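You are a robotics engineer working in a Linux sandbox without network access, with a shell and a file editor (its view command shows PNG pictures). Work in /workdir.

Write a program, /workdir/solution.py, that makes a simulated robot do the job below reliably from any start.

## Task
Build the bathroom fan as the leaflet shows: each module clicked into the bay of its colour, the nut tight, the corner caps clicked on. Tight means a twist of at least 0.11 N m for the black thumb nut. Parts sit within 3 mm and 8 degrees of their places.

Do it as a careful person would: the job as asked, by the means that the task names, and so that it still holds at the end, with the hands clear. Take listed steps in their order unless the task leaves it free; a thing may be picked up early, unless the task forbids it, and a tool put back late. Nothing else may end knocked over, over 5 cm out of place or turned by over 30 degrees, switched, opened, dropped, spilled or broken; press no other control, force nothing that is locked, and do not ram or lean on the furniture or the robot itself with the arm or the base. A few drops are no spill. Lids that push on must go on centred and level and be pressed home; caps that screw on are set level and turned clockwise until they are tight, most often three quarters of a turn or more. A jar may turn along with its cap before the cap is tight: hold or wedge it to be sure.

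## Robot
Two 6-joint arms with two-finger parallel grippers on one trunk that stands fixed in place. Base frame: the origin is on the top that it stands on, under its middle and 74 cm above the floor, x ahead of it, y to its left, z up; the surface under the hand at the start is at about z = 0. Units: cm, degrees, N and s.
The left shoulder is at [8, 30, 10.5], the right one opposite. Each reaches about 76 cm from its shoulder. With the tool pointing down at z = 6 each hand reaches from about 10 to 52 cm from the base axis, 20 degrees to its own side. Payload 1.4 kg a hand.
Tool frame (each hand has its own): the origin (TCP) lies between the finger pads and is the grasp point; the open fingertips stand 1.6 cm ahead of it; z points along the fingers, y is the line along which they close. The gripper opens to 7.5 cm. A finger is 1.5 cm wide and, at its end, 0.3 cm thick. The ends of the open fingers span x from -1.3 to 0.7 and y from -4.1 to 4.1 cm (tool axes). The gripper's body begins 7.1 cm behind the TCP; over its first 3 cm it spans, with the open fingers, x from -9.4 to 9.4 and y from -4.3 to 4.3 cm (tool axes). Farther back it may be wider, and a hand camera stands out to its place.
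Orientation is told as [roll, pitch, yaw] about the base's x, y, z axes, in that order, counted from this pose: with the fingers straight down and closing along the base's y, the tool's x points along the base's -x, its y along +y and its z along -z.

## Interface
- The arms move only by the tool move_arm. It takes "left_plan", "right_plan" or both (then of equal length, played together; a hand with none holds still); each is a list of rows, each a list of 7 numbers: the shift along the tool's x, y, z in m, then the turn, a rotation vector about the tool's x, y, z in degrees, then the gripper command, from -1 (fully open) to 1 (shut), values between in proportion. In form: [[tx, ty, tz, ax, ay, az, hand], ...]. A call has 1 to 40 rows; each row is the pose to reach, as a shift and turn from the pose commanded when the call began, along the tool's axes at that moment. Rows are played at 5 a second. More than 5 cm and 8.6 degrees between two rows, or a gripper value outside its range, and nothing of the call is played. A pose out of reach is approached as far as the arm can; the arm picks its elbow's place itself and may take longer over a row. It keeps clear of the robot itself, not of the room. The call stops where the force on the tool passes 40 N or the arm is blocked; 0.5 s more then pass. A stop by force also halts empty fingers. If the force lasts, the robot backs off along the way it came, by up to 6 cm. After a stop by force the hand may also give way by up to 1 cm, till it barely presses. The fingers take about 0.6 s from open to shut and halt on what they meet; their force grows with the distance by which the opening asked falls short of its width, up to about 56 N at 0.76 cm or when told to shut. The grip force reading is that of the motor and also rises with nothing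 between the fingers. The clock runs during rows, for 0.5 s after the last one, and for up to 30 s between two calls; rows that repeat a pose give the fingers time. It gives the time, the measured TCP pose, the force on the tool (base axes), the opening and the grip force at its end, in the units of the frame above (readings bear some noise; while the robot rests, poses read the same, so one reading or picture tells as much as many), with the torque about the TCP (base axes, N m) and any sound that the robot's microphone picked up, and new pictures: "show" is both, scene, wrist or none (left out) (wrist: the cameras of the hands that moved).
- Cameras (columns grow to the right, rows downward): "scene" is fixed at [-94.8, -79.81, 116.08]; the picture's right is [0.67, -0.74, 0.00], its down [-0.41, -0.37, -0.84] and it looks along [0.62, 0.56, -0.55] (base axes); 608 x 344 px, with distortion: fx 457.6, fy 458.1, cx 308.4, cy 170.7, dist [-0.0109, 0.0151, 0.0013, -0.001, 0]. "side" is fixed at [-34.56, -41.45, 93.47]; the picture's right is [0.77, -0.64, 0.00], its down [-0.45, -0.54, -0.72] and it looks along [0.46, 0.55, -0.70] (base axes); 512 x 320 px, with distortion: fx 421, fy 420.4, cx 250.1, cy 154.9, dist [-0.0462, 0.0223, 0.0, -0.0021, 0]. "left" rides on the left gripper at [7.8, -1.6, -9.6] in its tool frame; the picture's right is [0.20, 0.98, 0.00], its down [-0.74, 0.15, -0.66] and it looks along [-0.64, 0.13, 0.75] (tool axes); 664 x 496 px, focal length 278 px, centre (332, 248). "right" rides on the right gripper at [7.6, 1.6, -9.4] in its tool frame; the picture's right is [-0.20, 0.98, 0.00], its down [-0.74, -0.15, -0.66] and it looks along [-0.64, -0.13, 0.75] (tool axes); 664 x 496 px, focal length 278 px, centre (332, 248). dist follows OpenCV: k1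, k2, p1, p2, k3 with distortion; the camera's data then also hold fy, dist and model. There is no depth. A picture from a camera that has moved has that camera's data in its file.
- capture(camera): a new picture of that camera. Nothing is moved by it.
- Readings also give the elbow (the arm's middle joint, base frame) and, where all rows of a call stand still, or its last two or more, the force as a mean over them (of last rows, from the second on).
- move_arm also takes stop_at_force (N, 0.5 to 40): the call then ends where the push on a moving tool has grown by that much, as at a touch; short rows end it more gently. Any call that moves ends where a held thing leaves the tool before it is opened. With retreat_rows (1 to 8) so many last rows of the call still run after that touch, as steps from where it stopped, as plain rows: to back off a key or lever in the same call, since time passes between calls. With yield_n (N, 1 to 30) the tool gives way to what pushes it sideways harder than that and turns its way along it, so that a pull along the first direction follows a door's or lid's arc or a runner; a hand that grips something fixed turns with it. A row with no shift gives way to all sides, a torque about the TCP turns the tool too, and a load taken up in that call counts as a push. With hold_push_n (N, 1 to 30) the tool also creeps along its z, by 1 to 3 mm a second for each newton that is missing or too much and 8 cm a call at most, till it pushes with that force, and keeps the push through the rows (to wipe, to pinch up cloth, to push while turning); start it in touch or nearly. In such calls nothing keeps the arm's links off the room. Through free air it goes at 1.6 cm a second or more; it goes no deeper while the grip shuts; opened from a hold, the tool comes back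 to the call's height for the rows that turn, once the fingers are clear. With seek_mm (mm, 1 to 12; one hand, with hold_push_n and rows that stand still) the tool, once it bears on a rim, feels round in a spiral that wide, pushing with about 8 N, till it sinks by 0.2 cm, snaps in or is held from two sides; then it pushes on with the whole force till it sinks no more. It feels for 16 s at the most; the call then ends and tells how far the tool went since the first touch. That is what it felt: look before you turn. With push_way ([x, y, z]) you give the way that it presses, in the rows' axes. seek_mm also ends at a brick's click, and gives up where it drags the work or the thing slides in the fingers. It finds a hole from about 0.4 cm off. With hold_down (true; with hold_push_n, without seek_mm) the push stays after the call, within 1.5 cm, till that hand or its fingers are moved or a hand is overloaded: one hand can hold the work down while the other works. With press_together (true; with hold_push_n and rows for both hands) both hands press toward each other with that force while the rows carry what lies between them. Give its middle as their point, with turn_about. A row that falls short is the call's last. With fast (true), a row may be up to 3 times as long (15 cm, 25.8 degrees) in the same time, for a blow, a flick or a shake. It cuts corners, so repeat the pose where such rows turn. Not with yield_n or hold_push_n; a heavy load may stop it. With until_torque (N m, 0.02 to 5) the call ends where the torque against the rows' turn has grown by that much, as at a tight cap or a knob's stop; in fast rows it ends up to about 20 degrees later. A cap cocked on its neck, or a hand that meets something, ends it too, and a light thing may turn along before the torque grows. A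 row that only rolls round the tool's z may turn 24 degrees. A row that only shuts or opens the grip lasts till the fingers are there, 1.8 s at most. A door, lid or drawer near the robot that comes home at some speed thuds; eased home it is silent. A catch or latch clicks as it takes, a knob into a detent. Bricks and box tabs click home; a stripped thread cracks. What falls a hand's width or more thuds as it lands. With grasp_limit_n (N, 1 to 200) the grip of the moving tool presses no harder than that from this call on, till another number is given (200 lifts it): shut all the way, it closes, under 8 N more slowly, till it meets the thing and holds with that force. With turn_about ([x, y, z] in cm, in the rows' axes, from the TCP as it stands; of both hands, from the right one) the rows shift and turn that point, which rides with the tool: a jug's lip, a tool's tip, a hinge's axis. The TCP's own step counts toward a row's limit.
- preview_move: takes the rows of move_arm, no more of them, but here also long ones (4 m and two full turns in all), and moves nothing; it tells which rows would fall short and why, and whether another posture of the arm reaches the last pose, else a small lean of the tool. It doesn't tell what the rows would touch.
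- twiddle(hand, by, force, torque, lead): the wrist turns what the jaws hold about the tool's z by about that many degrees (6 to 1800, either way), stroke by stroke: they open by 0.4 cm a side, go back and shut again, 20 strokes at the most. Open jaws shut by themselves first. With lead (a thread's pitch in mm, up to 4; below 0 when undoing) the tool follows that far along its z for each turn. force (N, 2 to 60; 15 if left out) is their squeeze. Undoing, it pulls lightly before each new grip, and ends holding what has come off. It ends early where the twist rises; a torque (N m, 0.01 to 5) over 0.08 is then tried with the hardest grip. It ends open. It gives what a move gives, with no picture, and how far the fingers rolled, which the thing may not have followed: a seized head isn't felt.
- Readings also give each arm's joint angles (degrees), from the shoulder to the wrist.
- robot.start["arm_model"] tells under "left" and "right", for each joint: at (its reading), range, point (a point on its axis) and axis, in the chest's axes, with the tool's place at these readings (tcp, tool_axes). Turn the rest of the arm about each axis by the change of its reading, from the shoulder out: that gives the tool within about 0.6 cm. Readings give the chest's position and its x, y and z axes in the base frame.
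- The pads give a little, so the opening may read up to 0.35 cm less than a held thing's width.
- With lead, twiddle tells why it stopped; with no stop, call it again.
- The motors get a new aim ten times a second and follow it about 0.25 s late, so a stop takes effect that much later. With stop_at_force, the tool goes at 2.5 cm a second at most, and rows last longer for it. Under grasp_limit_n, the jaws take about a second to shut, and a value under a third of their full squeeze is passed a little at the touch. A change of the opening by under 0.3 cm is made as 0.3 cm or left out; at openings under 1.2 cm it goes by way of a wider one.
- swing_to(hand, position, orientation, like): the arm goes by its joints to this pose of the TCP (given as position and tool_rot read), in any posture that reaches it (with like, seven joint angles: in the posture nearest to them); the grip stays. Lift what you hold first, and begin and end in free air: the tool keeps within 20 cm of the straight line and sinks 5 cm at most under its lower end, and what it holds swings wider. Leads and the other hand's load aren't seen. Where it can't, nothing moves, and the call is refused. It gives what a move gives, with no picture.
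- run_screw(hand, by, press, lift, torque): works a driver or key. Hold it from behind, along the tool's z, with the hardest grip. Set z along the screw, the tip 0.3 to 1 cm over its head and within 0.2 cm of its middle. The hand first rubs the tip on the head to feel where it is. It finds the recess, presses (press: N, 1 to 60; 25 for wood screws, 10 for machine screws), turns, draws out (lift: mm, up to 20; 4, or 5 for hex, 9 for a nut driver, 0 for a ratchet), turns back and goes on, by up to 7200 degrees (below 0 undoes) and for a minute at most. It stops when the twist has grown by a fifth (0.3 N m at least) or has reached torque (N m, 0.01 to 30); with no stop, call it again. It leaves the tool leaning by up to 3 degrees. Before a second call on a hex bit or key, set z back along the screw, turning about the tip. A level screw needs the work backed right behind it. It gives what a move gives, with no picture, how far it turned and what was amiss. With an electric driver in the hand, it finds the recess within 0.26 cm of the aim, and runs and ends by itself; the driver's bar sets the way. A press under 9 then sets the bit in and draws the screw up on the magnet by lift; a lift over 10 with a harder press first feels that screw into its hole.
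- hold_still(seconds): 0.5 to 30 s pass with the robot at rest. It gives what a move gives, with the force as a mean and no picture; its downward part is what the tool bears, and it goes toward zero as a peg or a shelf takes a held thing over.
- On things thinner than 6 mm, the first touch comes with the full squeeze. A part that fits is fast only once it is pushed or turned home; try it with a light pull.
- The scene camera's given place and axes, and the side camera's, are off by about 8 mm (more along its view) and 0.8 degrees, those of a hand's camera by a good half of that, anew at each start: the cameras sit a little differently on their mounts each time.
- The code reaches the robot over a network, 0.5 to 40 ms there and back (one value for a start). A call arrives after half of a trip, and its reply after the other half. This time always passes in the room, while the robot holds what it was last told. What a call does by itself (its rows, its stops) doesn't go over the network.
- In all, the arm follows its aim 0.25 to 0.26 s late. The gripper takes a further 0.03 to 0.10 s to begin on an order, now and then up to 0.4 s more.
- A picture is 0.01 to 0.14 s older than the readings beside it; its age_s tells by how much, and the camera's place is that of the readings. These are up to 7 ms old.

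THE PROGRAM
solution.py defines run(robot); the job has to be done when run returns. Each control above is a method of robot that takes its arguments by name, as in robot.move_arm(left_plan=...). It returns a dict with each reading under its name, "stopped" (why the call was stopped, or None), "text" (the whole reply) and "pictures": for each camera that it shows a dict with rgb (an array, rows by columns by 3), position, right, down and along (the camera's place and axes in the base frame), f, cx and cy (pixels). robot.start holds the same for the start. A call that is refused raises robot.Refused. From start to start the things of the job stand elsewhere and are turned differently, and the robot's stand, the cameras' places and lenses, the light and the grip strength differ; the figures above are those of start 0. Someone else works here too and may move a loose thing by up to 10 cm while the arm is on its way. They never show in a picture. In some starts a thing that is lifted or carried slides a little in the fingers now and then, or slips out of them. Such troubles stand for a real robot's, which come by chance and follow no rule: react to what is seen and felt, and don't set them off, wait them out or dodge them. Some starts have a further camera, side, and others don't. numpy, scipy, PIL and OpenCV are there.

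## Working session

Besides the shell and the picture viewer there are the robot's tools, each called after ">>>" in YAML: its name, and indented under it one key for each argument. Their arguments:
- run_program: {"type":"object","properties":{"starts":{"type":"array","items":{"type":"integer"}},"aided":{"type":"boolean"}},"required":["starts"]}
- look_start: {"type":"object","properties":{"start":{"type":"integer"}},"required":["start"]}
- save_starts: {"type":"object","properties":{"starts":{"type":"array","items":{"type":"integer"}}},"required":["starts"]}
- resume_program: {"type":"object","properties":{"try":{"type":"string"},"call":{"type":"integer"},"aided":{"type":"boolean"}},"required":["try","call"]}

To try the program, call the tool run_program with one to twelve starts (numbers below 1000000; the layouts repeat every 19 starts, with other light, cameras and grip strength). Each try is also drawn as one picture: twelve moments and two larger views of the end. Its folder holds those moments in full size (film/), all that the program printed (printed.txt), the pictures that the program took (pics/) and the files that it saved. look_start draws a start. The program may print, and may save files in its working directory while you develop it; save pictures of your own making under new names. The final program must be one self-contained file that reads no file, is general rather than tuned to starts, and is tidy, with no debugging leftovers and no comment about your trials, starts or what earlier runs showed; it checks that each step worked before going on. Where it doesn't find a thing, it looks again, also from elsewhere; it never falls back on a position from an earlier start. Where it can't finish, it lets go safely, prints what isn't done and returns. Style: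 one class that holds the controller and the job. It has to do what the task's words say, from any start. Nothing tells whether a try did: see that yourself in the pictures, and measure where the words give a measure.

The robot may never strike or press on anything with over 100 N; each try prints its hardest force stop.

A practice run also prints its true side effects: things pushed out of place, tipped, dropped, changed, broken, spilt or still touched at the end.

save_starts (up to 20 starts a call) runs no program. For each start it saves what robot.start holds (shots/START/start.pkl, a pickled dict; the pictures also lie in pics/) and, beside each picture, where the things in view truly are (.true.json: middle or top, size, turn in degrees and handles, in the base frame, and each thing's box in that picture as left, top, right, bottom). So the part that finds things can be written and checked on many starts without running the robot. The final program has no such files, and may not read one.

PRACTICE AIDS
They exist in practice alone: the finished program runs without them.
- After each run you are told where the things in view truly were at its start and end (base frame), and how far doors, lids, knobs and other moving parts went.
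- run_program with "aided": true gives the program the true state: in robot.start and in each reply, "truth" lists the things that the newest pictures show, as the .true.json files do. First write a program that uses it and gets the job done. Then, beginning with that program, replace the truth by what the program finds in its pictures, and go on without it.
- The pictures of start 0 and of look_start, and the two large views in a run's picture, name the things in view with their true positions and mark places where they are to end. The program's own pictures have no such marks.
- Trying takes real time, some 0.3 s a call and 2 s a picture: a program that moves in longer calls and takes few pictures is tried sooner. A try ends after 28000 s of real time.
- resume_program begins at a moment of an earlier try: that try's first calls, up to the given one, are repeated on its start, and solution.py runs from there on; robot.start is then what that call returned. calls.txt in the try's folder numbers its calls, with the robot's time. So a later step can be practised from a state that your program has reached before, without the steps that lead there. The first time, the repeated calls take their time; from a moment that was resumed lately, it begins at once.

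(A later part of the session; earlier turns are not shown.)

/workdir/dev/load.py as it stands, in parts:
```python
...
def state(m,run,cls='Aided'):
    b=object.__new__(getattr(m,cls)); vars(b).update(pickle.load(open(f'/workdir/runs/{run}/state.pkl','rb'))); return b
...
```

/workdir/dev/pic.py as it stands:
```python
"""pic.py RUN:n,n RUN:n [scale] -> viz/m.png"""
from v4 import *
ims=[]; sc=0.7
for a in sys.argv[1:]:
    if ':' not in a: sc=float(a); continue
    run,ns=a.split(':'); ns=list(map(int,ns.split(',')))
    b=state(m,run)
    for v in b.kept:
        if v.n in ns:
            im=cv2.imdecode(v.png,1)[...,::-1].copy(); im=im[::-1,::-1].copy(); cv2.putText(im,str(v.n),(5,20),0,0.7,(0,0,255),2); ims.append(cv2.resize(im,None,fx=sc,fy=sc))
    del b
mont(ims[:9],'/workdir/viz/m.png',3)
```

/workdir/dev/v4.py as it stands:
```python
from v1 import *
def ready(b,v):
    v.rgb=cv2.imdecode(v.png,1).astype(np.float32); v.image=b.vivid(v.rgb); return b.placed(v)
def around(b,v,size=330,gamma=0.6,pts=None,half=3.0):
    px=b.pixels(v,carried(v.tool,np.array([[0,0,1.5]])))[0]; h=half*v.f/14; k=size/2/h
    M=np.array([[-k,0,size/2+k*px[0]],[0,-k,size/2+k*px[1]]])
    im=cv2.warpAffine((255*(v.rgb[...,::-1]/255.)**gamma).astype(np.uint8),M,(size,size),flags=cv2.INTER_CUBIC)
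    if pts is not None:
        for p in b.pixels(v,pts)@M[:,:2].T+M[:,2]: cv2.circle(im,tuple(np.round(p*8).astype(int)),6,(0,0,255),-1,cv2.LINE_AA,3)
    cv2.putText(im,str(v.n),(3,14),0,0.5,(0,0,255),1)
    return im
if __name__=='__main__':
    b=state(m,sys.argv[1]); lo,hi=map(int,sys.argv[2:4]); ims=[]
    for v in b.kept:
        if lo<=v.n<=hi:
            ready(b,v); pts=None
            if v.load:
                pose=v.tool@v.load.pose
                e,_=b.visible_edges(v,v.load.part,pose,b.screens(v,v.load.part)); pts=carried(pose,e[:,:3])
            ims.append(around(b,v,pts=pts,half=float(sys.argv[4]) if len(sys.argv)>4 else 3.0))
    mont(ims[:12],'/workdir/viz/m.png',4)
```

>>> run_program:
  starts: [125,126,127,128,129,130,131,132,133,134,135,136]
  aided: true

```text
start 125: the program ran to its end; ended at 1272 s after 634 calls; force stops 0; side effects: none; picture: runs/039_start125/film.png
truly, at the start (base frame, cm): fan motor middle [44.3, 19.3, 3.6], turned 59.0 degrees; grey impeller middle [51.2, 16.6, 1.2], turned -158.0 degrees; fan grille middle [58.8, -4.8, 1.9], turned -170.0 degrees; green timer module middle [37.4, 16.4, 0.9], turned -43.0 degrees; orange terminal block middle [8.0, -2.8, 0.9], turned -108.0 degrees; black capacitor middle [30.8, -10.1, 0.9], turned 7.0 degrees; blue damp sensor middle [1.9, 9.3, 0.9], turned 100.0 degrees; black thumb nut middle [23.6, 21.2, 0.7], turned 52.0 degrees; grey corner cap middle [41.4, -11.0, 0.7], turned 165.0 degrees; grey corner cap middle [16.9, -17.2, 0.7], turned 131.0 degrees; grey corner cap middle [15.8, 19.8, 0.7], turned 139.0 degrees; fan housing middle [35.0, 3.5, 5.9], turned -180.0 degrees
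truly, at the end (base frame, cm): fan motor middle [35.0, 3.5, 5.4], turned -2.0 degrees; grey impeller middle [35.1, 3.5, 6.7], turned 172.0 degrees; fan grille middle [35.0, 3.6, 9.5], turned 180.0 degrees; green timer module middle [35.0, -2.6, 8.3], turned -1.0 degrees; blue damp sensor middle [28.8, 3.5, 8.3], turned -1.0 degrees; black thumb nut middle [35.0, 3.5, 8.6], turned 88.0 degrees; grey corner cap middle [41.5, -3.1, 10.5], turned 9.0 degrees; grey corner cap middle [28.3, -3.0, 10.5], turned -133.0 degrees; fan housing middle [35.0, 3.5, 5.9], turned 180.0 degrees
DONE t=1272

start 126: the program ran to its end; ended at 1239 s after 638 calls; force stops 0; side effects: none; picture: runs/039_start126/film.png
truly, at the start (base frame, cm): fan motor middle [2.7, 43.3, 3.6], turned 60.0 degrees; grey impeller middle [21.3, 65.5, 1.2], turned -146.0 degrees; fan grille middle [33.5, 47.1, 1.9], turned -91.0 degrees; green timer module middle [27.9, 3.3, 0.9], turned -4.0 degrees; orange terminal block middle [29.6, -2.6, 0.9], turned -132.0 degrees; black capacitor middle [40.7, 28.9, 0.9], turned 172.0 degrees; blue damp sensor middle [28.9, 7.8, 0.9], turned -152.0 degrees; black thumb nut middle [40.3, 22.5, 0.7], turned 67.0 degrees; grey corner cap middle [36.6, 11.5, 0.7], turned 163.0 degrees; grey corner cap middle [39.3, 4.9, 0.7], turned -27.0 degrees; grey corner cap middle [21.1, -3.3, 0.7], turned 113.0 degrees; grey corner cap middle [35.7, -2.0, 0.7], turned 62.0 degrees; fan carton middle [52.2, -26.8, 8.5], turned -99.0 degrees; fan housing middle [26.5, 25.0, 5.9], turned -90.0 degrees; leaflet middle [57.4, 26.8, 13.3], turned -85.0 degrees
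truly, at the end (base frame, cm): fan motor middle [26.6, 24.9, 5.4], turned -91.0 degrees; grey impeller middle [26.6, 24.8, 6.7], turned 122.0 degrees; fan grille middle [26.6, 24.9, 9.5], turned -180.0 degrees; green timer module middle [32.7, 24.9, 8.3], turned -90.0 degrees; black capacitor middle [26.6, 31.1, 8.3], turned -90.0 degrees; grey corner cap middle [20.0, 31.5, 10.5], turned -167.0 degrees; grey corner cap middle [33.2, 18.3, 10.5], turned 3.0 degrees; grey corner cap middle [33.2, 31.5, 10.5], turned -128.0 degrees; grey corner cap middle [20.0, 18.3, 10.5], turned 62.0 degrees; fan carton middle [52.2, -26.8, 8.5], turned -99.0 degrees; fan housing middle [26.6, 24.9, 5.9], turned -90.0 degrees
DONE t=1239

start 127: the program ran to its end; ended at 1281 s after 655 calls; force stops 0; side effects: none; picture: runs/039_start127/film.png
truly, at the start (base frame, cm): fan motor middle [17.6, 46.6, 3.6], turned 41.0 degrees; grey impeller middle [30.9, 64.9, 1.2], turned 89.0 degrees; fan grille middle [34.6, 47.9, 1.9], turned 81.0 degrees; green timer module middle [17.4, -9.5, 0.9], turned 92.0 degrees; orange terminal block middle [23.4, 10.9, 0.9], turned 4.0 degrees; black capacitor middle [40.2, 23.4, 0.9], turned 162.0 degrees; blue damp sensor middle [35.9, 7.5, 0.9], turned -141.0 degrees; black thumb nut middle [7.3, 13.7, 0.7], turned -77.0 degrees; grey corner cap middle [28.9, 10.9, 0.7], turned 83.0 degrees; grey corner cap middle [39.0, -16.4, 0.7], turned 92.0 degrees; grey corner cap middle [11.7, -2.9, 0.7], turned 74.0 degrees; grey corner cap middle [21.6, 5.9, 0.7], turned 178.0 degrees; fan carton middle [52.1, -26.9, 8.5], turned -99.0 degrees; fan housing middle [26.5, 25.0, 5.9], turned -90.0 degrees; leaflet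 middle [61.8, 12.9, 13.3], turned -90.0 degrees
truly, at the end (base frame, cm): grey impeller middle [26.4, 24.9, 6.7], turned -5.0 degrees; fan grille middle [26.5, 24.9, 9.5], turned 0.0 degrees; grey corner cap middle [33.1, 31.6, 10.5], turned 152.0 degrees; grey corner cap middle [33.1, 18.4, 10.5], turned -165.0 degrees; grey corner cap middle [19.9, 18.3, 10.5], turned -151.0 degrees; fan carton middle [52.1, -26.9, 8.5], turned -99.0 degrees; fan housing middle [26.5, 24.9, 5.9], turned -90.0 degrees
DONE t=1281

start 128: the program ran to its end; ended at 1232 s after 624 calls; force stops 0; side effects: none; picture: runs/039_start128/film.png
truly, at the start (base frame, cm): fan motor middle [21.6, 63.4, 3.6], turned 178.0 degrees; grey impeller middle [13.0, 53.6, 1.2], turned 34.0 degrees; fan grille middle [36.7, 49.9, 1.9], turned 93.0 degrees; green timer module middle [45.3, 19.7, 0.9], turned -141.0 degrees; orange terminal block middle [31.0, 11.7, 0.9], turned 110.0 degrees; black capacitor middle [25.6, 4.0, 0.9], turned -108.0 degrees; blue damp sensor middle [23.4, -2.5, 0.9], turned 18.0 degrees; black thumb nut middle [43.7, 7.7, 0.7], turned 65.0 degrees; grey corner cap middle [13.9, 19.0, 0.7], turned -51.0 degrees; grey corner cap middle [31.6, -0.1, 0.7], turned 129.0 degrees; grey corner cap middle [38.6, 6.5, 0.7], turned -16.0 degrees; grey corner cap middle [41.4, 26.8, 0.7], turned -154.0 degrees; fan carton middle [52.0, -27.0, 8.5], turned -99.0 degrees; fan housing middle [26.5, 25.0, 5.9], turned -90.0 degrees; leaflet middle [60.9, 25.0, 13.3], turned -90.0 degrees
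truly, at the end (base frame, cm): fan motor middle [26.5, 25.0, 5.4], turned 88.0 degrees; grey impeller middle [26.4, 25.1, 6.7], turned -59.0 degrees; fan grille middle [26.5, 24.9, 9.5], turned 90.0 degrees; green timer module middle [32.6, 24.9, 8.3], turned -90.0 degrees; blue damp sensor middle [26.5, 18.8, 8.3], turned 90.0 degrees; grey corner cap middle [19.8, 18.4, 10.5], turned -83.0 degrees; grey corner cap middle [33.0, 18.3, 10.5], turned -17.0 degrees; grey corner cap middle [33.1, 31.5, 10.5], turned -66.0 degrees; fan carton middle [52.0, -27.0, 8.5], turned -99.0 degrees; fan housing middle [26.5, 25.0, 5.9], turned -90.0 degrees
DONE t=1232

start 129: the program ran to its end; ended at 1320 s after 658 calls; force stops 0; side effects: none; picture: runs/039_start129/film.png
truly, at the start (base frame, cm): fan motor middle [16.0, 47.2, 3.6], turned 169.0 degrees; grey impeller middle [24.6, 67.5, 1.2], turned 178.0 degrees; fan grille middle [33.9, 47.7, 1.9], turned -64.0 degrees; green timer module middle [29.6, -4.4, 0.9], turned -41.0 degrees; orange terminal block middle [45.1, -6.4, 0.9], turned -93.0 degrees; black capacitor middle [9.4, 18.0, 0.9], turned -149.0 degrees; blue damp sensor middle [32.7, 10.5, 0.9], turned -165.0 degrees; black thumb nut middle [22.9, -2.2, 0.7], turned -72.0 degrees; grey corner cap middle [15.9, 24.5, 0.7], turned 177.0 degrees; grey corner cap middle [31.5, 6.4, 0.7], turned -10.0 degrees; grey corner cap middle [24.2, 11.1, 0.7], turned 27.0 degrees; grey corner cap middle [22.6, 1.9, 0.7], turned -155.0 degrees; fan carton middle [52.0, -26.9, 8.5], turned -99.0 degrees; fan housing middle [26.5, 25.0, 5.9], turned -90.0 degrees; leaflet middle [58.8, 23.3, 13.3], turned -93.0 degrees
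truly, at the end (base frame, cm): fan motor middle [26.5, 25.0, 5.4], turned 87.0 degrees; grey impeller middle [26.5, 24.9, 6.7], turned 75.0 degrees; fan grille middle [26.6, 25.1, 9.5], turned -90.0 degrees; green timer module middle [32.6, 25.0, 8.3], turned -90.0 degrees; black capacitor middle [26.5, 31.2, 8.3], turned -90.0 degrees; blue damp sensor middle [26.5, 18.9, 8.3], turned -90.0 degrees; grey corner cap middle [19.9, 18.5, 10.5], turned -124.0 degrees; grey corner cap middle [33.1, 18.4, 10.5], turned 79.0 degrees; grey corner cap middle [33.1, 31.6, 10.5], turned 57.0 degrees; fan carton middle [52.0, -26.9, 8.5], turned -99.0 degrees; fan housing middle [26.5, 25.0, 5.9], turned -90.0 degrees
DONE t=1320

start 130: the program ran to its end; ended at 1175 s after 619 calls; force stops 0; side effects: none; picture: runs/039_start130/film.png
truly, at the start (base frame, cm): fan motor middle [43.4, 24.6, 3.6], turned -70.0 degrees; grey impeller middle [19.7, 51.3, 1.2], turned 151.0 degrees; fan grille middle [40.8, 46.6, 1.9], turned 90.0 degrees; green timer module middle [47.3, 10.3, 0.9], turned 117.0 degrees; orange terminal block middle [18.7, 1.1, 0.9], turned 176.0 degrees; blue damp sensor middle [28.4, 6.5, 0.9], turned 129.0 degrees; black thumb nut middle [13.0, 12.6, 0.7], turned 141.0 degrees; grey corner cap middle [15.9, -10.5, 0.7], turned -89.0 degrees; grey corner cap middle [23.0, 8.6, 0.7], turned 46.0 degrees; grey corner cap middle [39.8, 17.4, 0.7], turned 90.0 degrees; grey corner cap middle [48.0, 4.0, 0.7], turned 42.0 degrees; fan carton middle [52.0, -27.0, 8.5], turned -99.0 degrees; fan housing middle [26.5, 25.0, 5.9], turned -90.0 degrees; leaflet middle [62.6, 18.6, 13.3], turned -89.0 degrees
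truly, at the end (base frame, cm): fan motor middle [26.5, 25.0, 5.4], turned -93.0 degrees; grey impeller middle [26.6, 24.9, 6.7], turned 92.0 degrees; fan grille middle [26.6, 25.0, 9.5], turned 90.0 degrees; green timer module middle [32.7, 25.0, 8.3], turned 89.0 degrees; black capacitor middle [26.5, 31.2, 8.3], turned 90.0 degrees; grey corner cap middle [33.1, 31.6, 10.5], turned 1.0 degrees; grey corner cap middle [19.9, 18.5, 10.5], turned 30.0 degrees; grey corner cap middle [33.1, 18.4, 10.5], turned -109.0 degrees; fan carton middle [52.0, -27.0, 8.5], turned -99.0 degrees; fan housing middle [26.5, 25.0, 5.9], turned -90.0 degrees
DONE t=1175

start 131: the program ran to its end; ended at 1866 s after 873 calls; force stops 0; side effects: none; picture: runs/039_start131/film.png
truly, at the start (base frame, cm): fan motor middle [13.7, 46.5, 3.6], turned -21.0 degrees; grey impeller middle [20.7, 66.9, 1.2], turned 53.0 degrees; fan grille middle [27.0, 48.5, 1.9], turned -89.0 degrees; green timer module middle [19.7, -12.7, 0.9], turned -13.0 degrees; orange terminal block middle [15.5, 4.8, 0.9], turned 5.0 degrees; black capacitor middle [11.6, 23.3, 0.9], turned 16.0 degrees; blue damp sensor middle [41.7, 24.6, 0.9], turned 9.0 degrees; black thumb nut middle [25.1, -12.7, 0.7], turned 14.0 degrees; grey corner cap middle [31.2, -10.6, 0.7], turned -51.0 degrees; grey corner cap middle [41.6, 34.5, 0.7], turned -1.0 degrees; grey corner cap middle [42.2, 20.5, 0.7], turned -157.0 degrees; grey corner cap middle [24.7, 5.5, 0.7], turned -63.0 degrees; fan carton middle [52.0, -27.0, 8.5], turned -99.0 degrees; fan housing middle [26.5, 25.0, 5.9], turned -90.0 degrees; leaflet middle [58.8, 29.6, 13.3], turned -100.0 degrees
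truly, at the end (base frame, cm): grey impeller middle [26.4, 25.0, 6.7], turned -42.0 degrees; fan grille middle [26.6, 24.9, 9.5], turned 180.0 degrees; green timer module middle [32.7, 25.0, 8.3], turned -91.0 degrees; black capacitor middle [26.5, 31.1, 8.3], turned 91.0 degrees; grey corner cap middle [33.1, 18.4, 10.5], turned -121.0 degrees; grey corner cap middle [33.1, 31.6, 10.5], turned -37.0 degrees; grey corner cap middle [19.9, 18.4, 10.5], turned -63.0 degrees; fan carton middle [52.0, -27.0, 8.5], turned -99.0 degrees; fan housing middle [26.5, 25.0, 5.9], turned -90.0 degrees
DONE t=1866

start 132: the program ran to its end; ended at 1374 s after 664 calls; force stops 0; side effects: none; picture: runs/039_start132/film.png
truly, at the start (base frame, cm): fan motor middle [42.4, 32.3, 3.6], turned -78.0 degrees; grey impeller middle [13.3, 55.6, 1.2], turned -105.0 degrees; fan grille middle [40.4, 51.6, 1.9], turned -47.0 degrees; green timer module middle [33.2, -4.6, 0.9], turned -33.0 degrees; orange terminal block middle [28.1, 0.7, 0.9], turned -152.0 degrees; black capacitor middle [11.5, -1.0, 0.9], turned -51.0 degrees; blue damp sensor middle [16.7, -6.1, 0.9], turned 45.0 degrees; black thumb nut middle [41.7, 23.4, 0.7], turned -131.0 degrees; grey corner cap middle [36.8, 13.4, 0.7], turned -169.0 degrees; grey corner cap middle [30.5, 9.6, 0.7], turned 116.0 degrees; grey corner cap middle [26.4, 5.1, 0.7], turned 39.0 degrees; grey corner cap middle [38.6, -10.8, 0.7], turned 176.0 degrees; fan carton middle [52.0, -27.0, 8.5], turned -99.0 degrees; fan housing middle [26.5, 25.0, 5.9], turned -90.0 degrees; leaflet middle [57.9, 15.4, 13.3], turned -94.0 degrees
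truly, at the end (base frame, cm): fan motor middle [26.5, 25.0, 5.4], turned 88.0 degrees; grey impeller middle [26.6, 24.9, 6.7], turned 164.0 degrees; fan grille middle [26.5, 24.9, 9.5], turned -90.0 degrees; green timer module middle [32.7, 24.9, 8.3], turned -91.0 degrees; black capacitor middle [26.5, 31.1, 8.3], turned -91.0 degrees; grey corner cap middle [33.1, 31.5, 10.5], turned -49.0 degrees; grey corner cap middle [19.9, 18.4, 10.5], turned 118.0 degrees; grey corner cap middle [33.1, 18.3, 10.5], turned -95.0 degrees; fan carton middle [52.0, -27.0, 8.5], turned -99.0 degrees; fan housing middle [26.5, 25.0, 5.9], turned -90.0 degrees
DONE t=1374

start 133: the program ran to its end; ended at 1210 s after 624 calls; force stops 0; side effects: none; picture: runs/039_start133/film.png
truly, at the start (base frame, cm): fan motor middle [15.5, 42.9, 3.6], turned 175.0 degrees; grey impeller middle [20.5, 63.3, 1.2], turned 104.0 degrees; fan grille middle [32.7, 47.2, 1.9], turned -83.0 degrees; green timer module middle [18.1, -9.2, 0.9], turned -92.0 degrees; orange terminal block middle [30.6, 6.7, 0.9], turned 16.0 degrees; black capacitor middle [11.6, 6.5, 0.9], turned -110.0 degrees; blue damp sensor middle [29.2, -12.7, 0.9], turned -71.0 degrees; black thumb nut middle [7.8, 16.1, 0.7], turned 176.0 degrees; grey corner cap middle [18.1, 6.4, 0.7], turned -106.0 degrees; grey corner cap middle [26.0, 1.7, 0.7], turned 71.0 degrees; grey corner cap middle [30.5, 2.7, 0.7], turned -82.0 degrees; grey corner cap middle [28.5, 11.9, 0.7], turned 161.0 degrees; fan carton middle [52.0, -27.0, 8.5], turned -99.0 degrees; fan housing middle [26.5, 25.0, 5.9], turned -90.0 degrees; leaflet middle [57.6, 18.7, 13.3], turned -103.0 degrees
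truly, at the end (base frame, cm): fan motor middle [26.5, 25.0, 5.4], turned 88.0 degrees; grey impeller middle [26.4, 24.9, 6.7], turned 7.0 degrees; fan grille middle [26.6, 25.1, 9.5], turned -90.0 degrees; green timer module middle [32.7, 25.0, 8.3], turned -90.0 degrees; orange terminal block middle [20.4, 25.0, 8.3], turned 89.0 degrees; black capacitor middle [26.5, 31.2, 8.3], turned -90.0 degrees; blue damp sensor middle [26.5, 18.9, 8.3], turned -90.0 degrees; grey corner cap middle [33.1, 31.6, 10.5], turned -46.0 degrees; grey corner cap middle [19.9, 18.4, 10.5], turned -82.0 degrees; grey corner cap middle [33.1, 18.4, 10.5], turned 100.0 degrees; fan carton middle [52.0, -27.0, 8.5], turned -99.0 degrees; fan housing middle [26.5, 25.0, 5.9], turned -90.0 degrees
DONE t=1210

start 134: the program ran to its end; ended at 1366 s after 691 calls; force stops 0; side effects: none; picture: runs/039_start134/film.png
truly, at the start (base frame, cm): fan motor middle [12.3, 14.4, 3.6], turned 134.0 degrees; grey impeller middle [22.3, 70.7, 1.2], turned -177.0 degrees; fan grille middle [26.6, 51.1, 1.9], turned -76.0 degrees; green timer module middle [42.0, 33.9, 0.9], turned -145.0 degrees; orange terminal block middle [32.8, 5.2, 0.9], turned -164.0 degrees; black capacitor middle [39.6, 5.2, 0.9], turned 2.0 degrees; blue damp sensor middle [0.5, 19.5, 0.9], turned -130.0 degrees; black thumb nut middle [37.7, 12.1, 0.7], turned 112.0 degrees; grey corner cap middle [39.8, 0.0, 0.7], turned 98.0 degrees; grey corner cap middle [14.3, -1.0, 0.7], turned 162.0 degrees; grey corner cap middle [25.8, 3.0, 0.7], turned 105.0 degrees; grey corner cap middle [13.7, 8.1, 0.7], turned 164.0 degrees; fan carton middle [52.0, -27.0, 8.5], turned -99.0 degrees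; fan housing middle [26.5, 25.0, 5.9], turned -90.0 degrees; leaflet middle [58.7, 24.0, 13.3], turned -96.0 degrees
truly, at the end (base frame, cm): fan motor middle [26.5, 25.1, 5.4], turned 88.0 degrees; grey impeller middle [26.5, 25.0, 6.7], turned 93.0 degrees; fan grille middle [26.5, 25.1, 9.5], turned -90.0 degrees; green timer module middle [32.6, 25.1, 8.3], turned 89.0 degrees; black capacitor middle [26.5, 31.2, 8.3], turned 90.0 degrees; blue damp sensor middle [26.5, 18.9, 8.3], turned -90.0 degrees; grey corner cap middle [33.1, 31.7, 10.5], turned 127.0 degrees; grey corner cap middle [33.1, 18.5, 10.5], turned -137.0 degrees; grey corner cap middle [19.9, 18.4, 10.5], turned -167.0 degrees; fan carton middle [52.0, -27.0, 8.5], turned -99.0 degrees; fan housing middle [26.5, 25.0, 5.9], turned -90.0 degrees
DONE t=1366

start 135: the program ran to its end; ended at 1296 s after 659 calls; force stops 1, the hardest at 47 N; side effects: none; picture: runs/039_start135/film.png
truly, at the start (base frame, cm): fan motor middle [15.8, 53.5, 3.6], turned -52.0 degrees; grey impeller middle [31.3, 62.2, 1.2], turned 151.0 degrees; fan grille middle [31.7, 46.1, 1.9], turned -92.0 degrees; green timer module middle [12.1, 13.5, 0.9], turned -39.0 degrees; orange terminal block middle [22.6, -14.6, 0.9], turned 123.0 degrees; black capacitor middle [28.3, 8.7, 0.9], turned 29.0 degrees; blue damp sensor middle [37.8, -8.2, 0.9], turned -156.0 degrees; black thumb nut middle [20.9, 0.3, 0.7], turned 5.0 degrees; grey corner cap middle [41.8, 23.7, 0.7], turned 30.0 degrees; grey corner cap middle [33.7, 13.4, 0.7], turned -75.0 degrees; grey corner cap middle [12.3, 26.0, 0.7], turned -25.0 degrees; grey corner cap middle [37.7, 11.3, 0.7], turned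 -82.0 degrees; fan carton middle [52.0, -27.0, 8.5], turned -99.0 degrees; fan housing middle [26.5, 25.0, 5.9], turned -90.0 degrees; leaflet middle [56.8, 24.8, 13.3], turned -87.0 degrees
truly, at the end (base frame, cm): fan motor middle [26.6, 25.0, 5.4], turned -91.0 degrees; grey impeller middle [26.6, 24.9, 6.7], turned 111.0 degrees; fan grille middle [26.6, 24.9, 9.5], turned -180.0 degrees; green timer module middle [32.7, 25.0, 8.3], turned -90.0 degrees; orange terminal block middle [20.4, 25.0, 8.3], turned 90.0 degrees; black capacitor middle [26.5, 31.1, 8.3], turned 90.0 degrees; blue damp sensor middle [26.5, 18.8, 8.3], turned -90.0 degrees; black thumb nut middle [26.6, 25.0, 8.6], turned 35.0 degrees; grey corner cap middle [33.2, 18.4, 10.5], turned 1.0 degrees; grey corner cap middle [20.0, 18.4, 10.5], turned 178.0 degrees; grey corner cap middle [33.1, 31.6, 10.5], turned -176.0 degrees; grey corner cap middle [19.9, 31.6, 10.5], turned 36.0 degrees; fan carton middle [52.0, -27.0, 8.5], turned -99.0 degrees; fan housing middle [26.5, 25.0, 5.9], turned -90.0 degrees
DONE t=1296

start 136: the program ran to its end; ended at 1660 s after 498 calls; force stops 0; side effects: xfan carton tipped; xfan carton on the floor; xfan carton was pushed out of place; xfan carton was dropped, not set down; picture: runs/039_start136/film.png
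truly, at the start (base frame, cm): grey impeller middle [23.3, 57.9, 1.2], turned 55.0 degrees; fan grille middle [40.6, 49.0, 1.9], turned -6.0 degrees; green timer module middle [23.8, 8.9, 0.9], turned 21.0 degrees; orange terminal block middle [38.2, 4.2, 0.9], turned 93.0 degrees; black capacitor middle [42.5, 18.5, 0.9], turned -95.0 degrees; blue damp sensor middle [21.4, 1.0, 0.9], turned 27.0 degrees; black thumb nut middle [37.1, 11.7, 0.7], turned 70.0 degrees; grey corner cap middle [39.8, -12.5, 0.7], turned 24.0 degrees; grey corner cap middle [38.7, 22.6, 0.7], turned 89.0 degrees; grey corner cap middle [36.4, -8.7, 0.7], turned 159.0 degrees; grey corner cap middle [27.3, -6.8, 0.7], turned 41.0 degrees; fan carton middle [52.0, -26.9, 8.5], turned -99.0 degrees; fan housing middle [26.5, 25.0, 5.9], turned -90.0 degrees; leaflet middle [62.0, 27.1, 13.3], turned -90.0 degrees
truly, at the end (base frame, cm): fan motor middle [24.8, 32.2, 4.4], turned -46.0 degrees; grey impeller middle [23.3, 57.9, 1.2], turned 55.0 degrees; fan grille middle [40.6, 49.0, 1.9], turned -6.0 degrees; green timer module middle [23.8, 8.9, 0.9], turned 21.0 degrees; orange terminal block middle [38.2, 4.2, 0.9], turned 93.0 degrees; black capacitor middle [42.5, 18.5, 0.9], turned -95.0 degrees; blue damp sensor middle [21.4, 1.0, 0.9], turned 27.0 degrees; grey corner cap middle [39.8, -12.5, 0.7], turned 24.0 degrees; grey corner cap middle [36.4, -8.7, 0.7], turned 159.0 degrees; grey corner cap middle [27.3, -6.8, 0.7], turned 41.0 degrees
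STUCK
```

```bash
cd /workdir; grep -v " q[01]\.\|twist" runs/039_start136/dev.txt | cut -c1-230 | head -90
```

```text
#10 survey left [ 49. -37. 109.  80. -21. -41.] cam [ 6. 37. 25.] miss ['motor', 'impeller', 'nut', 'blue', 'black', 'orange', 'green', 'grille', 'cap', 'cap', 'cap', 'cap']
#12 survey left [-46. -35.  99.  83.  -5.  36.] cam [ 3. 19. 32.] miss ['motor', 'impeller', 'nut', 'blue', 'black', 'orange', 'green', 'grille', 'cap', 'cap', 'cap', 'cap']
#14 survey left [-25.  11.  92.  77.  23. -15.] cam [24. 25. 23.] miss ['motor', 'impeller', 'nut', 'blue', 'black', 'orange', 'grille', 'cap', 'cap', 'cap', 'cap']
#16 survey left [-13.  12.  87.  80. -14. -57.] cam [32. 32. 21.] miss ['motor', 'impeller', 'nut', 'blue', 'black', 'cap', 'cap', 'cap', 'cap']
#18 survey left [-57. -15. 125.  57.  22. -67.] cam [24. 22. 23.] miss ['motor', 'impeller', 'nut', 'blue', 'green', 'cap', 'cap', 'cap']
#20 survey left [ -63.  -17.  113.   83.    5. -106.] cam [26. 15. 27.] miss ['motor', 'impeller', 'green', 'cap', 'cap', 'cap']
#22 survey left [-26.   5.  90.  81. -12. -70.] cam [32. 27. 23.] miss ['motor', 'impeller', 'cap', 'cap']
#24 survey left [-11.  -5.  93.  75. -19. -83.] cam [34. 34. 26.] miss ['motor', 'impeller', 'cap', 'cap']
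#26 survey left [-43.  22.  84.  49. -18. -62.] cam [38.  8. 16.] miss ['motor', 'impeller', 'cap', 'cap']
#28 survey left [-75.  -8.  94.  82. -17. -43.] cam [13. 14. 25.] miss ['motor', 'impeller']
#34 survey right [ 43.   6.  97.  50. -23.  12.] cam [ 27. -16.  19.] miss ['motor', 'impeller', 'cap']
#36 survey right [ 89.  -8.  95.  82. -16. -45.] cam [ -0. -12.  26.] miss ['motor', 'impeller']
#38 survey right [ 63.   6. 107.  57.  -7. -52.] cam [10. -3. 16.] miss ['motor', 'impeller', 'cap', 'cap']
#40 survey right [ 51.   7.  79.  81. -16. -42.] cam [17. -6. 26.] miss ['motor', 'impeller']
#42 survey right [ 67.  36.  43.  76.  12. -40.] cam [12.  9. 27.] miss ['motor', 'impeller']
#46 survey left [  1.   6. 110.  39. -24.  85.] cam [37. 16. 25.] miss ['motor', 'impeller', 'nut']
#48 survey left [ 43. -10. 114.  52.  15.  82.] cam [33. 43. 21.] miss ['motor', 'impeller']
#48 ===== pick motor left cost 4.5 tilt 10 w 5.7 t=112 [23.46 45.17] -> [25.21 21.65  1.8 ]
#65   bear motor h1.35 F2 c0.0 -> Fz 36 at [-0.12  0.03  5.08] ('true h 5.6', -93.0, 1)
#66   bear motor h1.50 F3 c0.2 -> Fz 34 at [ 0.01 -0.2   5.05] ('true h 5.6', -94.0, 0)
#67   bear motor h1.50 F3 c0.5 -> Fz 34 at [ 0.08 -0.21  4.98] ('true h 5.6', -94.0, 0)
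#73   bear motor h1.35 F2 c0.0 -> Fz 36 at [-0.13  0.1   5.01] ('true h 5.6', -82.0, 0)
#74   bear motor h1.50 F3 c0.2 -> Fz 34 at [-0.18  0.11  4.98] ('true h 5.6', -82.0, 0)
#75   bear motor h1.50 F3 c0.5 -> Fz 33 at [-0.18  0.16  4.86] ('true h 5.6', -82.0, 0)
#81   bear motor h1.35 F2 c0.0 -> Fz 34 at [-0.1  -0.62  4.98] ('true h 5.5', -104.0, 3)
#82   bear motor h1.50 F3 c0.2 -> Fz 6 at [ 1.88 -0.17  1.67] ('true h 1.1', -106.0, 33)
#83   bear motor h1.50 F3 c0.5 -> Fz 5 at [ 2.01 -0.64  1.53] ('true h 1.0', -107.0, 33)
#89   bear motor h1.35 F2 c0.0 -> Fz 10 at [ 1.19 -1.04  1.94] ('true h 1.2', -72.0, 35)
#90   bear motor h1.50 F3 c0.2 -> Fz 6 at [ 1.26 -1.15  1.88] ('true h 1.2', -72.0, 35)
#91   bear motor h1.50 F3 c0.5 -> Fz 8 at [ 1.3  -1.31  1.86] ('true h 1.1', -72.0, 35)
#97   bear motor h1.35 F2 c0.0 -> Fz 4 at [ 1.79 -0.03  1.48] ('true h 1.0', -118.0, 33)
#98   bear motor h1.50 F3 c0.2 -> Fz 3 at [ 1.86 -0.04  1.44] ('true h 1.0', -119.0, 33)
#99   bear motor h1.50 F3 c0.5 -> Fz 3 at [ 1.89 -0.06  1.45] ('true h 0.9', -118.0, 33)
Setback: the motor part doesn't go in
#105   bear motor h-0.10 F4 c0.0 -> Fz 9 at [0.26 0.23 0.26] ('true h -2.2', 64.0, 36)
#111 survey left [ -2.  -2.  97.  81. -16.   2.] cam [19. 26. 25.] miss ['motor']
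#114 survey left [ 84. -25. 112.  79.   6.  37.] cam [12. 40. 24.] miss ['motor']
#114 ===== pick motor left cost 2.9 tilt 10 w 5.7 t=355 [ 7.49 58.51] -> [25.21 21.65  1.8 ]
#125 SLIDE motor [-0.22 -0.03  0.04  0.94 -4.49  0.9 ]
#126 SLIDE motor [-0.33 -0.02 -0.01  0.56 -6.55  1.9 ]
#131   bear motor h1.35 F2 c0.0 -> Fz 6 at [-2.13 -0.16  1.97] ('true h 1.0', -102.0, 36)
#132   bear motor h1.50 F3 c0.2 -> Fz 7 at [-2.16 -0.04  1.95] ('true h 1.0', -103.0, 36)
#133   bear motor h1.50 F3 c0.5 -> Fz 7 at [-2.2   0.02  1.95] ('true h 1.0', -103.0, 36)
#139   bear motor h1.35 F2 c0.0 -> Fz 6 at [-2.13  0.02  2.1 ] ('true h 1.1', -91.0, 37)
#140   bear motor h1.50 F3 c0.2 -> Fz 6 at [-2.36 -0.19  2.  ] ('true h 1.0', -91.0, 36)
#141   bear motor h1.50 F3 c0.5 -> Fz 7 at [-2.36 -0.15  1.97] ('true h 1.0', -91.0, 36)
#147   bear motor h1.35 F2 c0.0 -> Fz 5 at [-2.14 -0.46  1.95] ('true h 1.0', -114.0, 36)
#148   bear motor h1.50 F3 c0.2 -> Fz 4 at [-2.24 -0.6   1.93] ('true h 1.0', -114.0, 35)
#149   bear motor h1.50 F3 c0.5 -> Fz 5 at [-2.26 -0.5   1.93] ('true h 1.0', -114.0, 35)
#155   bear motor h1.35 F2 c0.0 -> Fz 6 at [-1.87  0.74  1.98] ('true h 1.0', -80.0, 38)
#156   bear motor h1.50 F3 c0.2 -> Fz 8 at [-1.89  0.82  1.98] ('true h 1.0', -80.0, 38)
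#157   bear motor h1.50 F3 c0.5 -> Fz 7 at [-1.87  0.89  2.  ] ('true h 0.9', -80.0, 38)
#163   bear motor h1.35 F2 c0.0 -> Fz 5 at [-2.13 -0.52  1.88] ('true h 0.9', -125.0, 35)
#164   bear motor h1.50 F3 c0.2 -> Fz 5 at [-2.19 -0.41  1.83] ('true h 0.9', -126.0, 35)
#165   bear motor h1.50 F3 c0.5 -> Fz 4 at [-2.24 -0.36  1.84] ('true h 0.9', -125.0, 35)
Setback: the motor part doesn't go in
#171   bear motor h-0.10 F4 c0.0 -> Fz 8 at [0.31 0.26 0.45] ('true h -2.6', 37.0, 38)
#177 survey left [ 81. -25. 112.  77.  -8. -18.] cam [ 2. 39. 23.] miss ['motor']
#177 ===== pick motor left cost 2.7 tilt 10 w 5.7 t=581 [ 7.19 59.17] -> [25.22 21.66  1.8 ]
#194   bear motor h1.35 F2 c0.0 -> Fz 35 at [ 0.15 -0.05  5.05] ('true h 5.5', -94.0, 1)
#195   bear motor h1.50 F3 c0.2 -> Fz 34 at [ 0.16 -0.07  5.03] ('true h 5.5', -95.0, 1)
#196   bear motor h1.50 F3 c0.5 -> Fz 34 at [0.26 0.02 4.97] ('true h 5.5', -95.0, 2)
#202   bear motor h1.35 F2 c0.0 -> Fz 35 at [0.33 0.28 5.03] ('true h 5.5', -83.0, 1)
#203   bear motor h1.50 F3 c0.2 -> Fz 35 at [0.19 0.22 4.96] ('true h 5.5', -84.0, 1)
#204   bear motor h1.50 F3 c0.5 -> Fz 34 at [-0.03  0.24  4.88] ('true h 5.6', -84.0, 0)
#210   bear motor h1.35 F2 c0.0 -> Fz 34 at [ 0.06 -0.47  5.  ] ('true h 5.5', -106.0, 2)
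#211   bear motor h1.50 F3 c0.2 -> Fz 6 at [2.07 0.02 1.75] ('true h 1.1', -109.0, 42)
#212   bear motor h1.50 F3 c0.5 -> Fz 6 at [ 2.16 -0.29  1.71] ('true h 1.0', -109.0, 42)
#218   bear motor h1.35 F2 c0.0 -> Fz 9 at [ 1.6  -0.83  2.13] ('true h 1.4', -75.0, 44)
#219   bear motor h1.50 F3 c0.2 -> Fz 8 at [ 1.73 -1.    1.88] ('true h 1.1', -76.0, 44)
#220   bear motor h1.50 F3 c0.5 -> Fz 8 at [ 1.93 -0.83  1.85] ('true h 1.1', -75.0, 43)
#226   bear motor h1.35 F2 c0.0 -> Fz 8 at [ 0.18 -0.21  2.11] ('true h 1.4', -121.0, 47)
#227   bear motor h1.50 F3 c0.2 -> Fz 8 at [ 0.36 -0.35  2.03] ('true h 1.3', -121.0, 46)
#228   bear motor h1.50 F3 c0.5 -> Fz 7 at [ 0.49 -0.47  2.  ] ('true h 1.3', -122.0, 46)
Setback: the motor part doesn't go in
#235   bear motor h-0.10 F4 c0.0 -> Fz 10 at [-0.01  0.4   0.5 ] ('true h -2.2', 64.0, 42)
#241 survey left [ 70. -21. 116.  76.   9.  29.] cam [12. 38. 21.] miss ['motor']
#241 ===== pick motor left cost 3.9 tilt 10 w 5.7 t=811 [ 8.19 59.91] -> [25.21 21.66  1.8 ]
#257   bear motor h1.35 F2 c0.0 -> Fz 8 at [-0.    0.01  2.04] ('true h 2.1', -91.0, 1)
#258   bear motor h1.50 F3 c0.2 -> Fz 7 at [0.03 0.05 2.05] ('true h 2.1', -91.0, 1)
#259   bear motor h1.50 F3 c0.5 -> Fz 8 at [0.07 0.09 2.01] ('true h 2.1', -91.0, 1)
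#262   bear motor h1.35 F2 c0.0 -> Fz 5 at [ 0.01 -0.02  2.05] ('true h 2.1', -79.0, 1)
#263   bear motor h1.50 F3 c0.2 -> Fz 9 at [0.15 0.06 2.  ] ('true h 2.1', -80.0, 1)
#264   bear motor h1.50 F3 c0.5 -> Fz 7 at [0.11 0.08 2.02] ('true h 2.1', -79.0, 1)
#267   bear motor h1.35 F2 c0.0 -> Fz 6 at [0.01 0.02 2.05] ('true h 2.1', -103.0, 1)
#268   bear motor h1.50 F3 c0.2 -> Fz 7 at [0.01 0.11 2.06] ('true h 2.1', -103.0, 1)
#269   bear motor h1.50 F3 c0.5 -> Fz 6 at [0.13 0.17 2.04] ('true h 2.1', -103.0, 1)
#272   bear motor h1.35 F2 c0.0 -> Fz 6 at [0.07 0.02 2.03] ('true h 2.1', -67.0, 1)
#273   bear motor h1.50 F3 c0.2 -> Fz 6 at [0.13 0.06 2.05] ('true h 2.1', -68.0, 1)
#274   bear motor h1.50 F3 c0.5 -> Fz 7 at [ 0.26 -0.05  2.04] ('true h 2.1', -67.0, 1)
```

View /workdir/runs/039_start136/film.png

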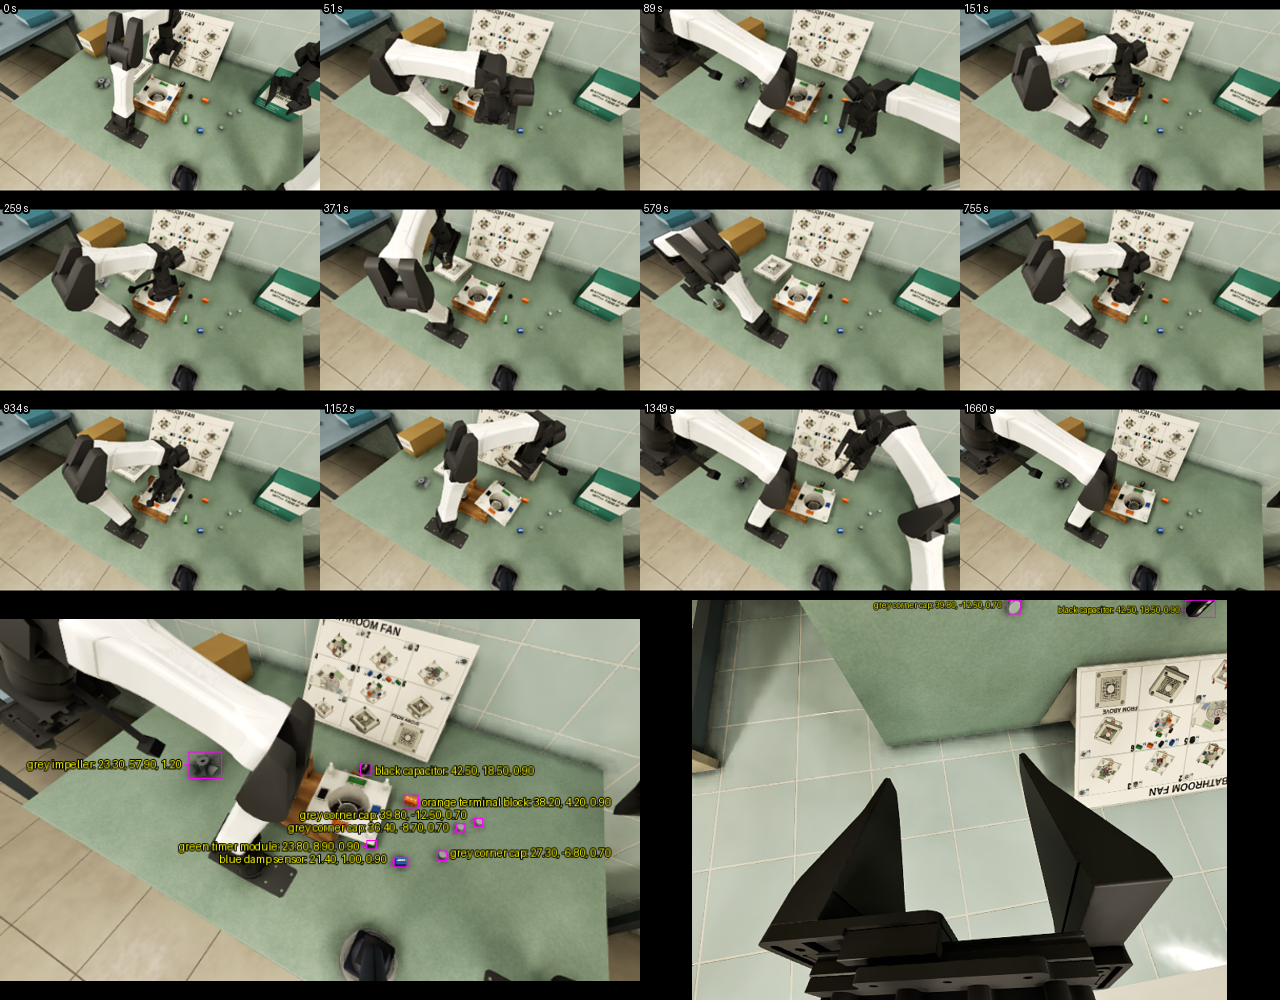

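```bash
cd /workdir; grep -n "housing\|survey\|FOUND\|motor q" runs/039_start136/dev.txt | cut -c1-130 | head -62; cd dev; python3 - <<'EOF'
from v4 import *
b=state(m,'039_start136')
for a in b.arms: print(a.name,b.estimate[a.unknowns].round(2),len(a.fingers))
print(b.estimate[:3])
EOF
```

```text
1:#10 housing q0.24 n55 off 2.15 -0.78 2.70 -4.7 7.0 -7.9
2:#10 housing q0.21 n55 off -1.53 0.68 -2.59 2.4 -6.6 -6.7
3:#10 housing q0.30 n64 off 0.25 0.18 2.37 -5.8 3.6 0.3
4:#10 survey left [ 49. -37. 109.  80. -21. -41.] cam [ 6. 37. 25.] miss ['motor', 'impeller', 'nut', 'blue', 'black', 'orange', '
5:#12 housing q0.80 n254 off -1.65 0.05 0.88 3.6 7.2 0.4
6:#12 survey left [-46. -35.  99.  83.  -5.  36.] cam [ 3. 19. 32.] miss ['motor', 'impeller', 'nut', 'blue', 'black', 'orange', '
22:   FOUND green q0.87 err [-1.61  0.79] z 1.99 yaw err 2.7
29:#12 motor q0.14 n12 off -2.23 1.57 -0.26 -0.0 -0.0 -1.8
30:#12 motor q0.12 n9 off -2.50 2.03 -0.29 0.0 -0.0 -1.5
31:#12 motor q0.26 n23 off -0.10 0.01 -0.11 0.0 -0.0 -0.2
36:#14 housing q0.16 n37 off 1.78 -2.07 0.10 -1.9 -0.3 0.5
37:#14 survey left [-25.  11.  92.  77.  23. -15.] cam [24. 25. 23.] miss ['motor', 'impeller', 'nut', 'blue', 'black', 'orange', 
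45:   FOUND orange q1.00 err [2.78 4.61] z -0.12 yaw err 1.8
48:#14 motor q0.32 n35 off 1.15 -1.37 -2.87 0.2 1.9 0.6
49:#14 motor q0.38 n42 off 1.43 -1.34 -3.08 0.2 0.8 -10.0
50:#14 motor q0.28 n31 off -0.01 -0.19 -0.21 0.6 2.3 -6.2
60:   FOUND grille q0.89 err [-1.08  5.41] z 0.11 yaw err 4.3
61:#14 motor q0.32 n9 off -1.29 -0.69 -0.02 0.0 -0.0 -0.0
62:#14 motor q0.32 n8 off -1.55 -0.42 -0.03 0.0 -0.0 -0.0
63:#14 motor q0.35 n14 off 0.65 0.38 0.14 0.0 -0.0 -2.0
65:#16 housing q0.12 n26 off 0.62 -1.25 0.68 -0.9 -0.4 -0.4
66:#16 survey left [-13.  12.  87.  80. -14. -57.] cam [32. 32. 21.] miss ['motor', 'impeller', 'nut', 'blue', 'black', 'cap', 'ca
69:   FOUND cap q0.79 err [1.92 5.21] z 0.06 
82:   FOUND black q1.00 err [2.5 5.3] z -0.10 yaw err 3.3
86:#16 motor q0.28 n31 off 0.24 0.46 -0.28 0.1 0.3 0.2
87:#16 motor q0.25 n25 off 0.27 0.31 -0.34 0.1 -0.0 -2.5
88:#16 motor q0.26 n28 off 0.03 -0.05 -0.02 0.1 0.1 -0.2
89:#16 motor q0.29 n25 off 0.41 1.37 -0.08 0.0 0.1 -4.7
90:#16 motor q0.32 n35 off 1.00 -0.60 0.27 0.1 -0.0 -31.3
91:#16 motor q0.31 n34 off 0.02 0.11 0.13 0.0 -0.1 -4.0
94:#16 motor q0.28 n21 off -0.28 -0.64 0.07 0.0 0.0 11.0
95:#16 motor q0.31 n20 off -0.72 -1.88 0.45 0.0 -0.1 -18.1
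96:#16 motor q0.35 n23 off 0.09 -0.05 0.17 0.0 0.0 -1.4
97:#16 motor q0.14 n17 off -1.34 0.41 -0.08 -0.1 0.1 -27.9
98:#16 motor q0.27 n28 off 1.03 -2.06 0.31 0.0 0.0 7.8
99:#16 motor q0.26 n26 off 0.01 0.00 0.01 0.0 -0.0 -1.5
100:#18 housing q0.16 n23 off -0.44 2.46 -0.67 1.2 0.4 1.3
101:#18 survey left [-57. -15. 125.  57.  22. -67.] cam [24. 22. 23.] miss ['motor', 'impeller', 'nut', 'blue', 'green', 'cap', 'c
109:   FOUND blue q0.96 err [4.06 2.7 ] z -0.13 yaw err 4.7
111:   FOUND nut q0.89 err [3.26 3.9 ] z -0.03 
121:#18 motor q0.26 n29 off 1.15 -0.29 0.02 -0.1 -0.0 9.0
122:#18 motor q0.34 n42 off 2.35 -0.81 0.23 -0.1 0.0 -19.2
123:#18 motor q0.26 n31 off 0.05 -0.08 -0.03 -0.1 0.1 5.3
124:#18 motor q0.20 n12 off -0.64 0.90 -0.17 0.0 0.0 0.1
125:#18 motor q0.27 n32 off 2.71 0.78 0.11 -0.1 -0.0 -28.4
126:#18 motor q0.23 n28 off 0.49 -0.19 0.22 -0.1 -0.0 -2.7
127:#20 housing q0.16 n27 off 0.15 1.37 0.79 2.1 -1.2 1.5
128:#20 survey left [ -63.  -17.  113.   83.    5. -106.] cam [26. 15. 27.] miss ['motor', 'impeller', 'green', 'cap', 'cap', 'cap
131:   FOUND cap q0.97 err [4.43 1.95] z 0.04 
134:#20 motor q0.21 n23 off -0.29 -0.87 -0.03 -0.0 0.0 -25.5
135:#20 motor q0.17 n20 off -0.28 -0.85 -0.03 0.0 0.0 -1.0
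136:#20 motor q0.18 n20 off -0.00 -0.02 -0.01 -0.1 -0.0 -4.5
143:   FOUND green q0.92 err [3.25 1.82] z -0.08 yaw err 3.9
144:#20 motor q0.23 n22 off -1.02 0.73 0.02 -0.1 -0.0 0.1
145:#20 motor q0.23 n21 off -0.90 0.77 0.02 0.1 0.0 31.3
146:#20 motor q0.23 n19 off -0.16 0.05 0.13 -0.3 -0.0 -4.3
153:#22 housing q0.15 n21 off -0.27 1.04 -0.29 0.5 -0.4 0.7
154:#22 survey left [-26.   5.  90.  81. -12. -70.] cam [32. 27. 23.] miss ['motor', 'impeller', 'cap', 'cap']
157:#22 motor q0.35 n13 off 1.18 -1.93 0.28 0.0 0.0 2.7
158:#22 motor q0.19 n14 off 0.29 -1.40 0.27 0.0 -0.0 -0.5
159:#22 motor q0.27 n6 off 0.29 -0.49 0.71 0.1 -0.0 -0.0
161:#22 motor q0.29 n32 off 0.53 -0.71 0.02 0.1 -0.1 -22.3
left [-2.96 -0.04 -0.25  0.12 -0.3  -0.01 -0.01 -1.   -6.3  -0.75 -3.9  -0.15  0.01  0.21  0.87  0.03 -0.15 -0.25  0.21  0.14] 3
right [ 0.96  0.02  0.03 -0.12 -0.04 -0.03  0.43  0.44  1.97  0.67  0.02  0.03  0.02  0.01  0.01 -0.02  0.23 -0.01  0.03  0.  ] 0
[ 25.2   21.67 -99.21]
```

```bash
cd /workdir; grep -v " q[01]\.\|twist\|bear motor" runs/039_start136/dev.txt | cut -c1-150 | sed -n '30,200p' | sed "s/miss \[.*//" | awk 'NR<14 || /right|Setb|Stop|stop/' | head -60; cd dev; python3 pic.py 039_start136:10,12,14,16 0.6
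```

```text
#241 ===== pick motor left cost 3.9 tilt 10 w 5.7 t=811 [ 8.19 59.91] -> [25.21 21.66  1.8 ]
Setback: the motor part doesn't go in
#291 survey left [ 99. -22. 109.  81.  -1. -23.] cam [-3. 39. 25.] 
#291 ===== pick motor left cost 3.1 tilt 10 w 5.7 t=993 [ 6.47 56.7 ] -> [25.21 21.66  1.8 ]
  #303 move_arm: heard: thud | stopped in row 19 (left hand): the held thing left the tool; the commanded pose is now the measured one
Setback: the arm was stopped on its way
#307 survey left [ -4. -12.  97.  82.  14. -88.] cam [27. 42. 34.] 
#309 survey left [ 21.  -2.  96.  82.   4. -34.] cam [17. 43. 25.] 
#311 survey left [  0.   7.  97.  50. -18. -64.] cam [38. 39. 19.] 
#314 survey left [ 38. -17. 112.  83.  -3.  60.] cam [23. 30. 26.] 
#316 survey left [ 73. -23. 111.  82.  18.  85.] cam [19. 47. 25.] 
#318 survey left [ 4. 28. 81. 73. -5. 65.] cam [40. 20. 18.] 
#320 survey left [ 24.   9. 102.  67. -15.  50.] cam [31. 29. 21.] 
#381 survey right [-12. -12. 101.  82. -18. -77.] cam [ 31. -25.  25.] 
#383 survey right [ 58.  21.  61.  81.  -9. -83.] cam [18.  9. 28.] 
#385 survey right [ 72.  12.  82.  57. -15. -80.] cam [10. 11. 24.] 
#387 survey right [ 32.  38.  46.  78.   7. -67.] cam [36.  3. 26.] 
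#389 survey right [ 80.   4.  84.  82.   6. -45.] cam [ 1. -6. 29.] 
#391 survey right [ 67.  36.  43.  76.  12. -40.] cam [12.  9. 27.] 
#393 survey right [ 50.  39.  42.  75.  -1. -24.] cam [26.  3. 23.] 
#395 survey right [  7.  29.  53.  83. -14. -11.] cam [ 37. -24.  25.] 
#398 survey right [76. 31. 53. 81. 19. 44.] cam [19.  1. 23.] 
#400 survey right [ 96. -22. 109.  80.  14.  61.] cam [ 13. -17.  24.] 
#403 survey right [ 39.  42.  28.  74. -11. -24.] cam [36. -1. 25.] 
#405 survey right [-17. -11.  97.  81.  -7. -58.] cam [ 28. -26.  27.] 
#408 survey right [ 79.  16.  79.  80.  14. -31.] cam [ 3. -3. 26.] 
#410 survey right [ 50.  40.  34.  68. -10. -47.] cam [29. 10. 26.] 
#412 survey right [ 46.  54.  28.  71.  15. -77.] cam [32. 16. 24.] 
#414 survey right [ -5.  20.  67.  77. -23. -57.] cam [ 42. -25.  23.] 
Stopped: the motor part wasn't found
```

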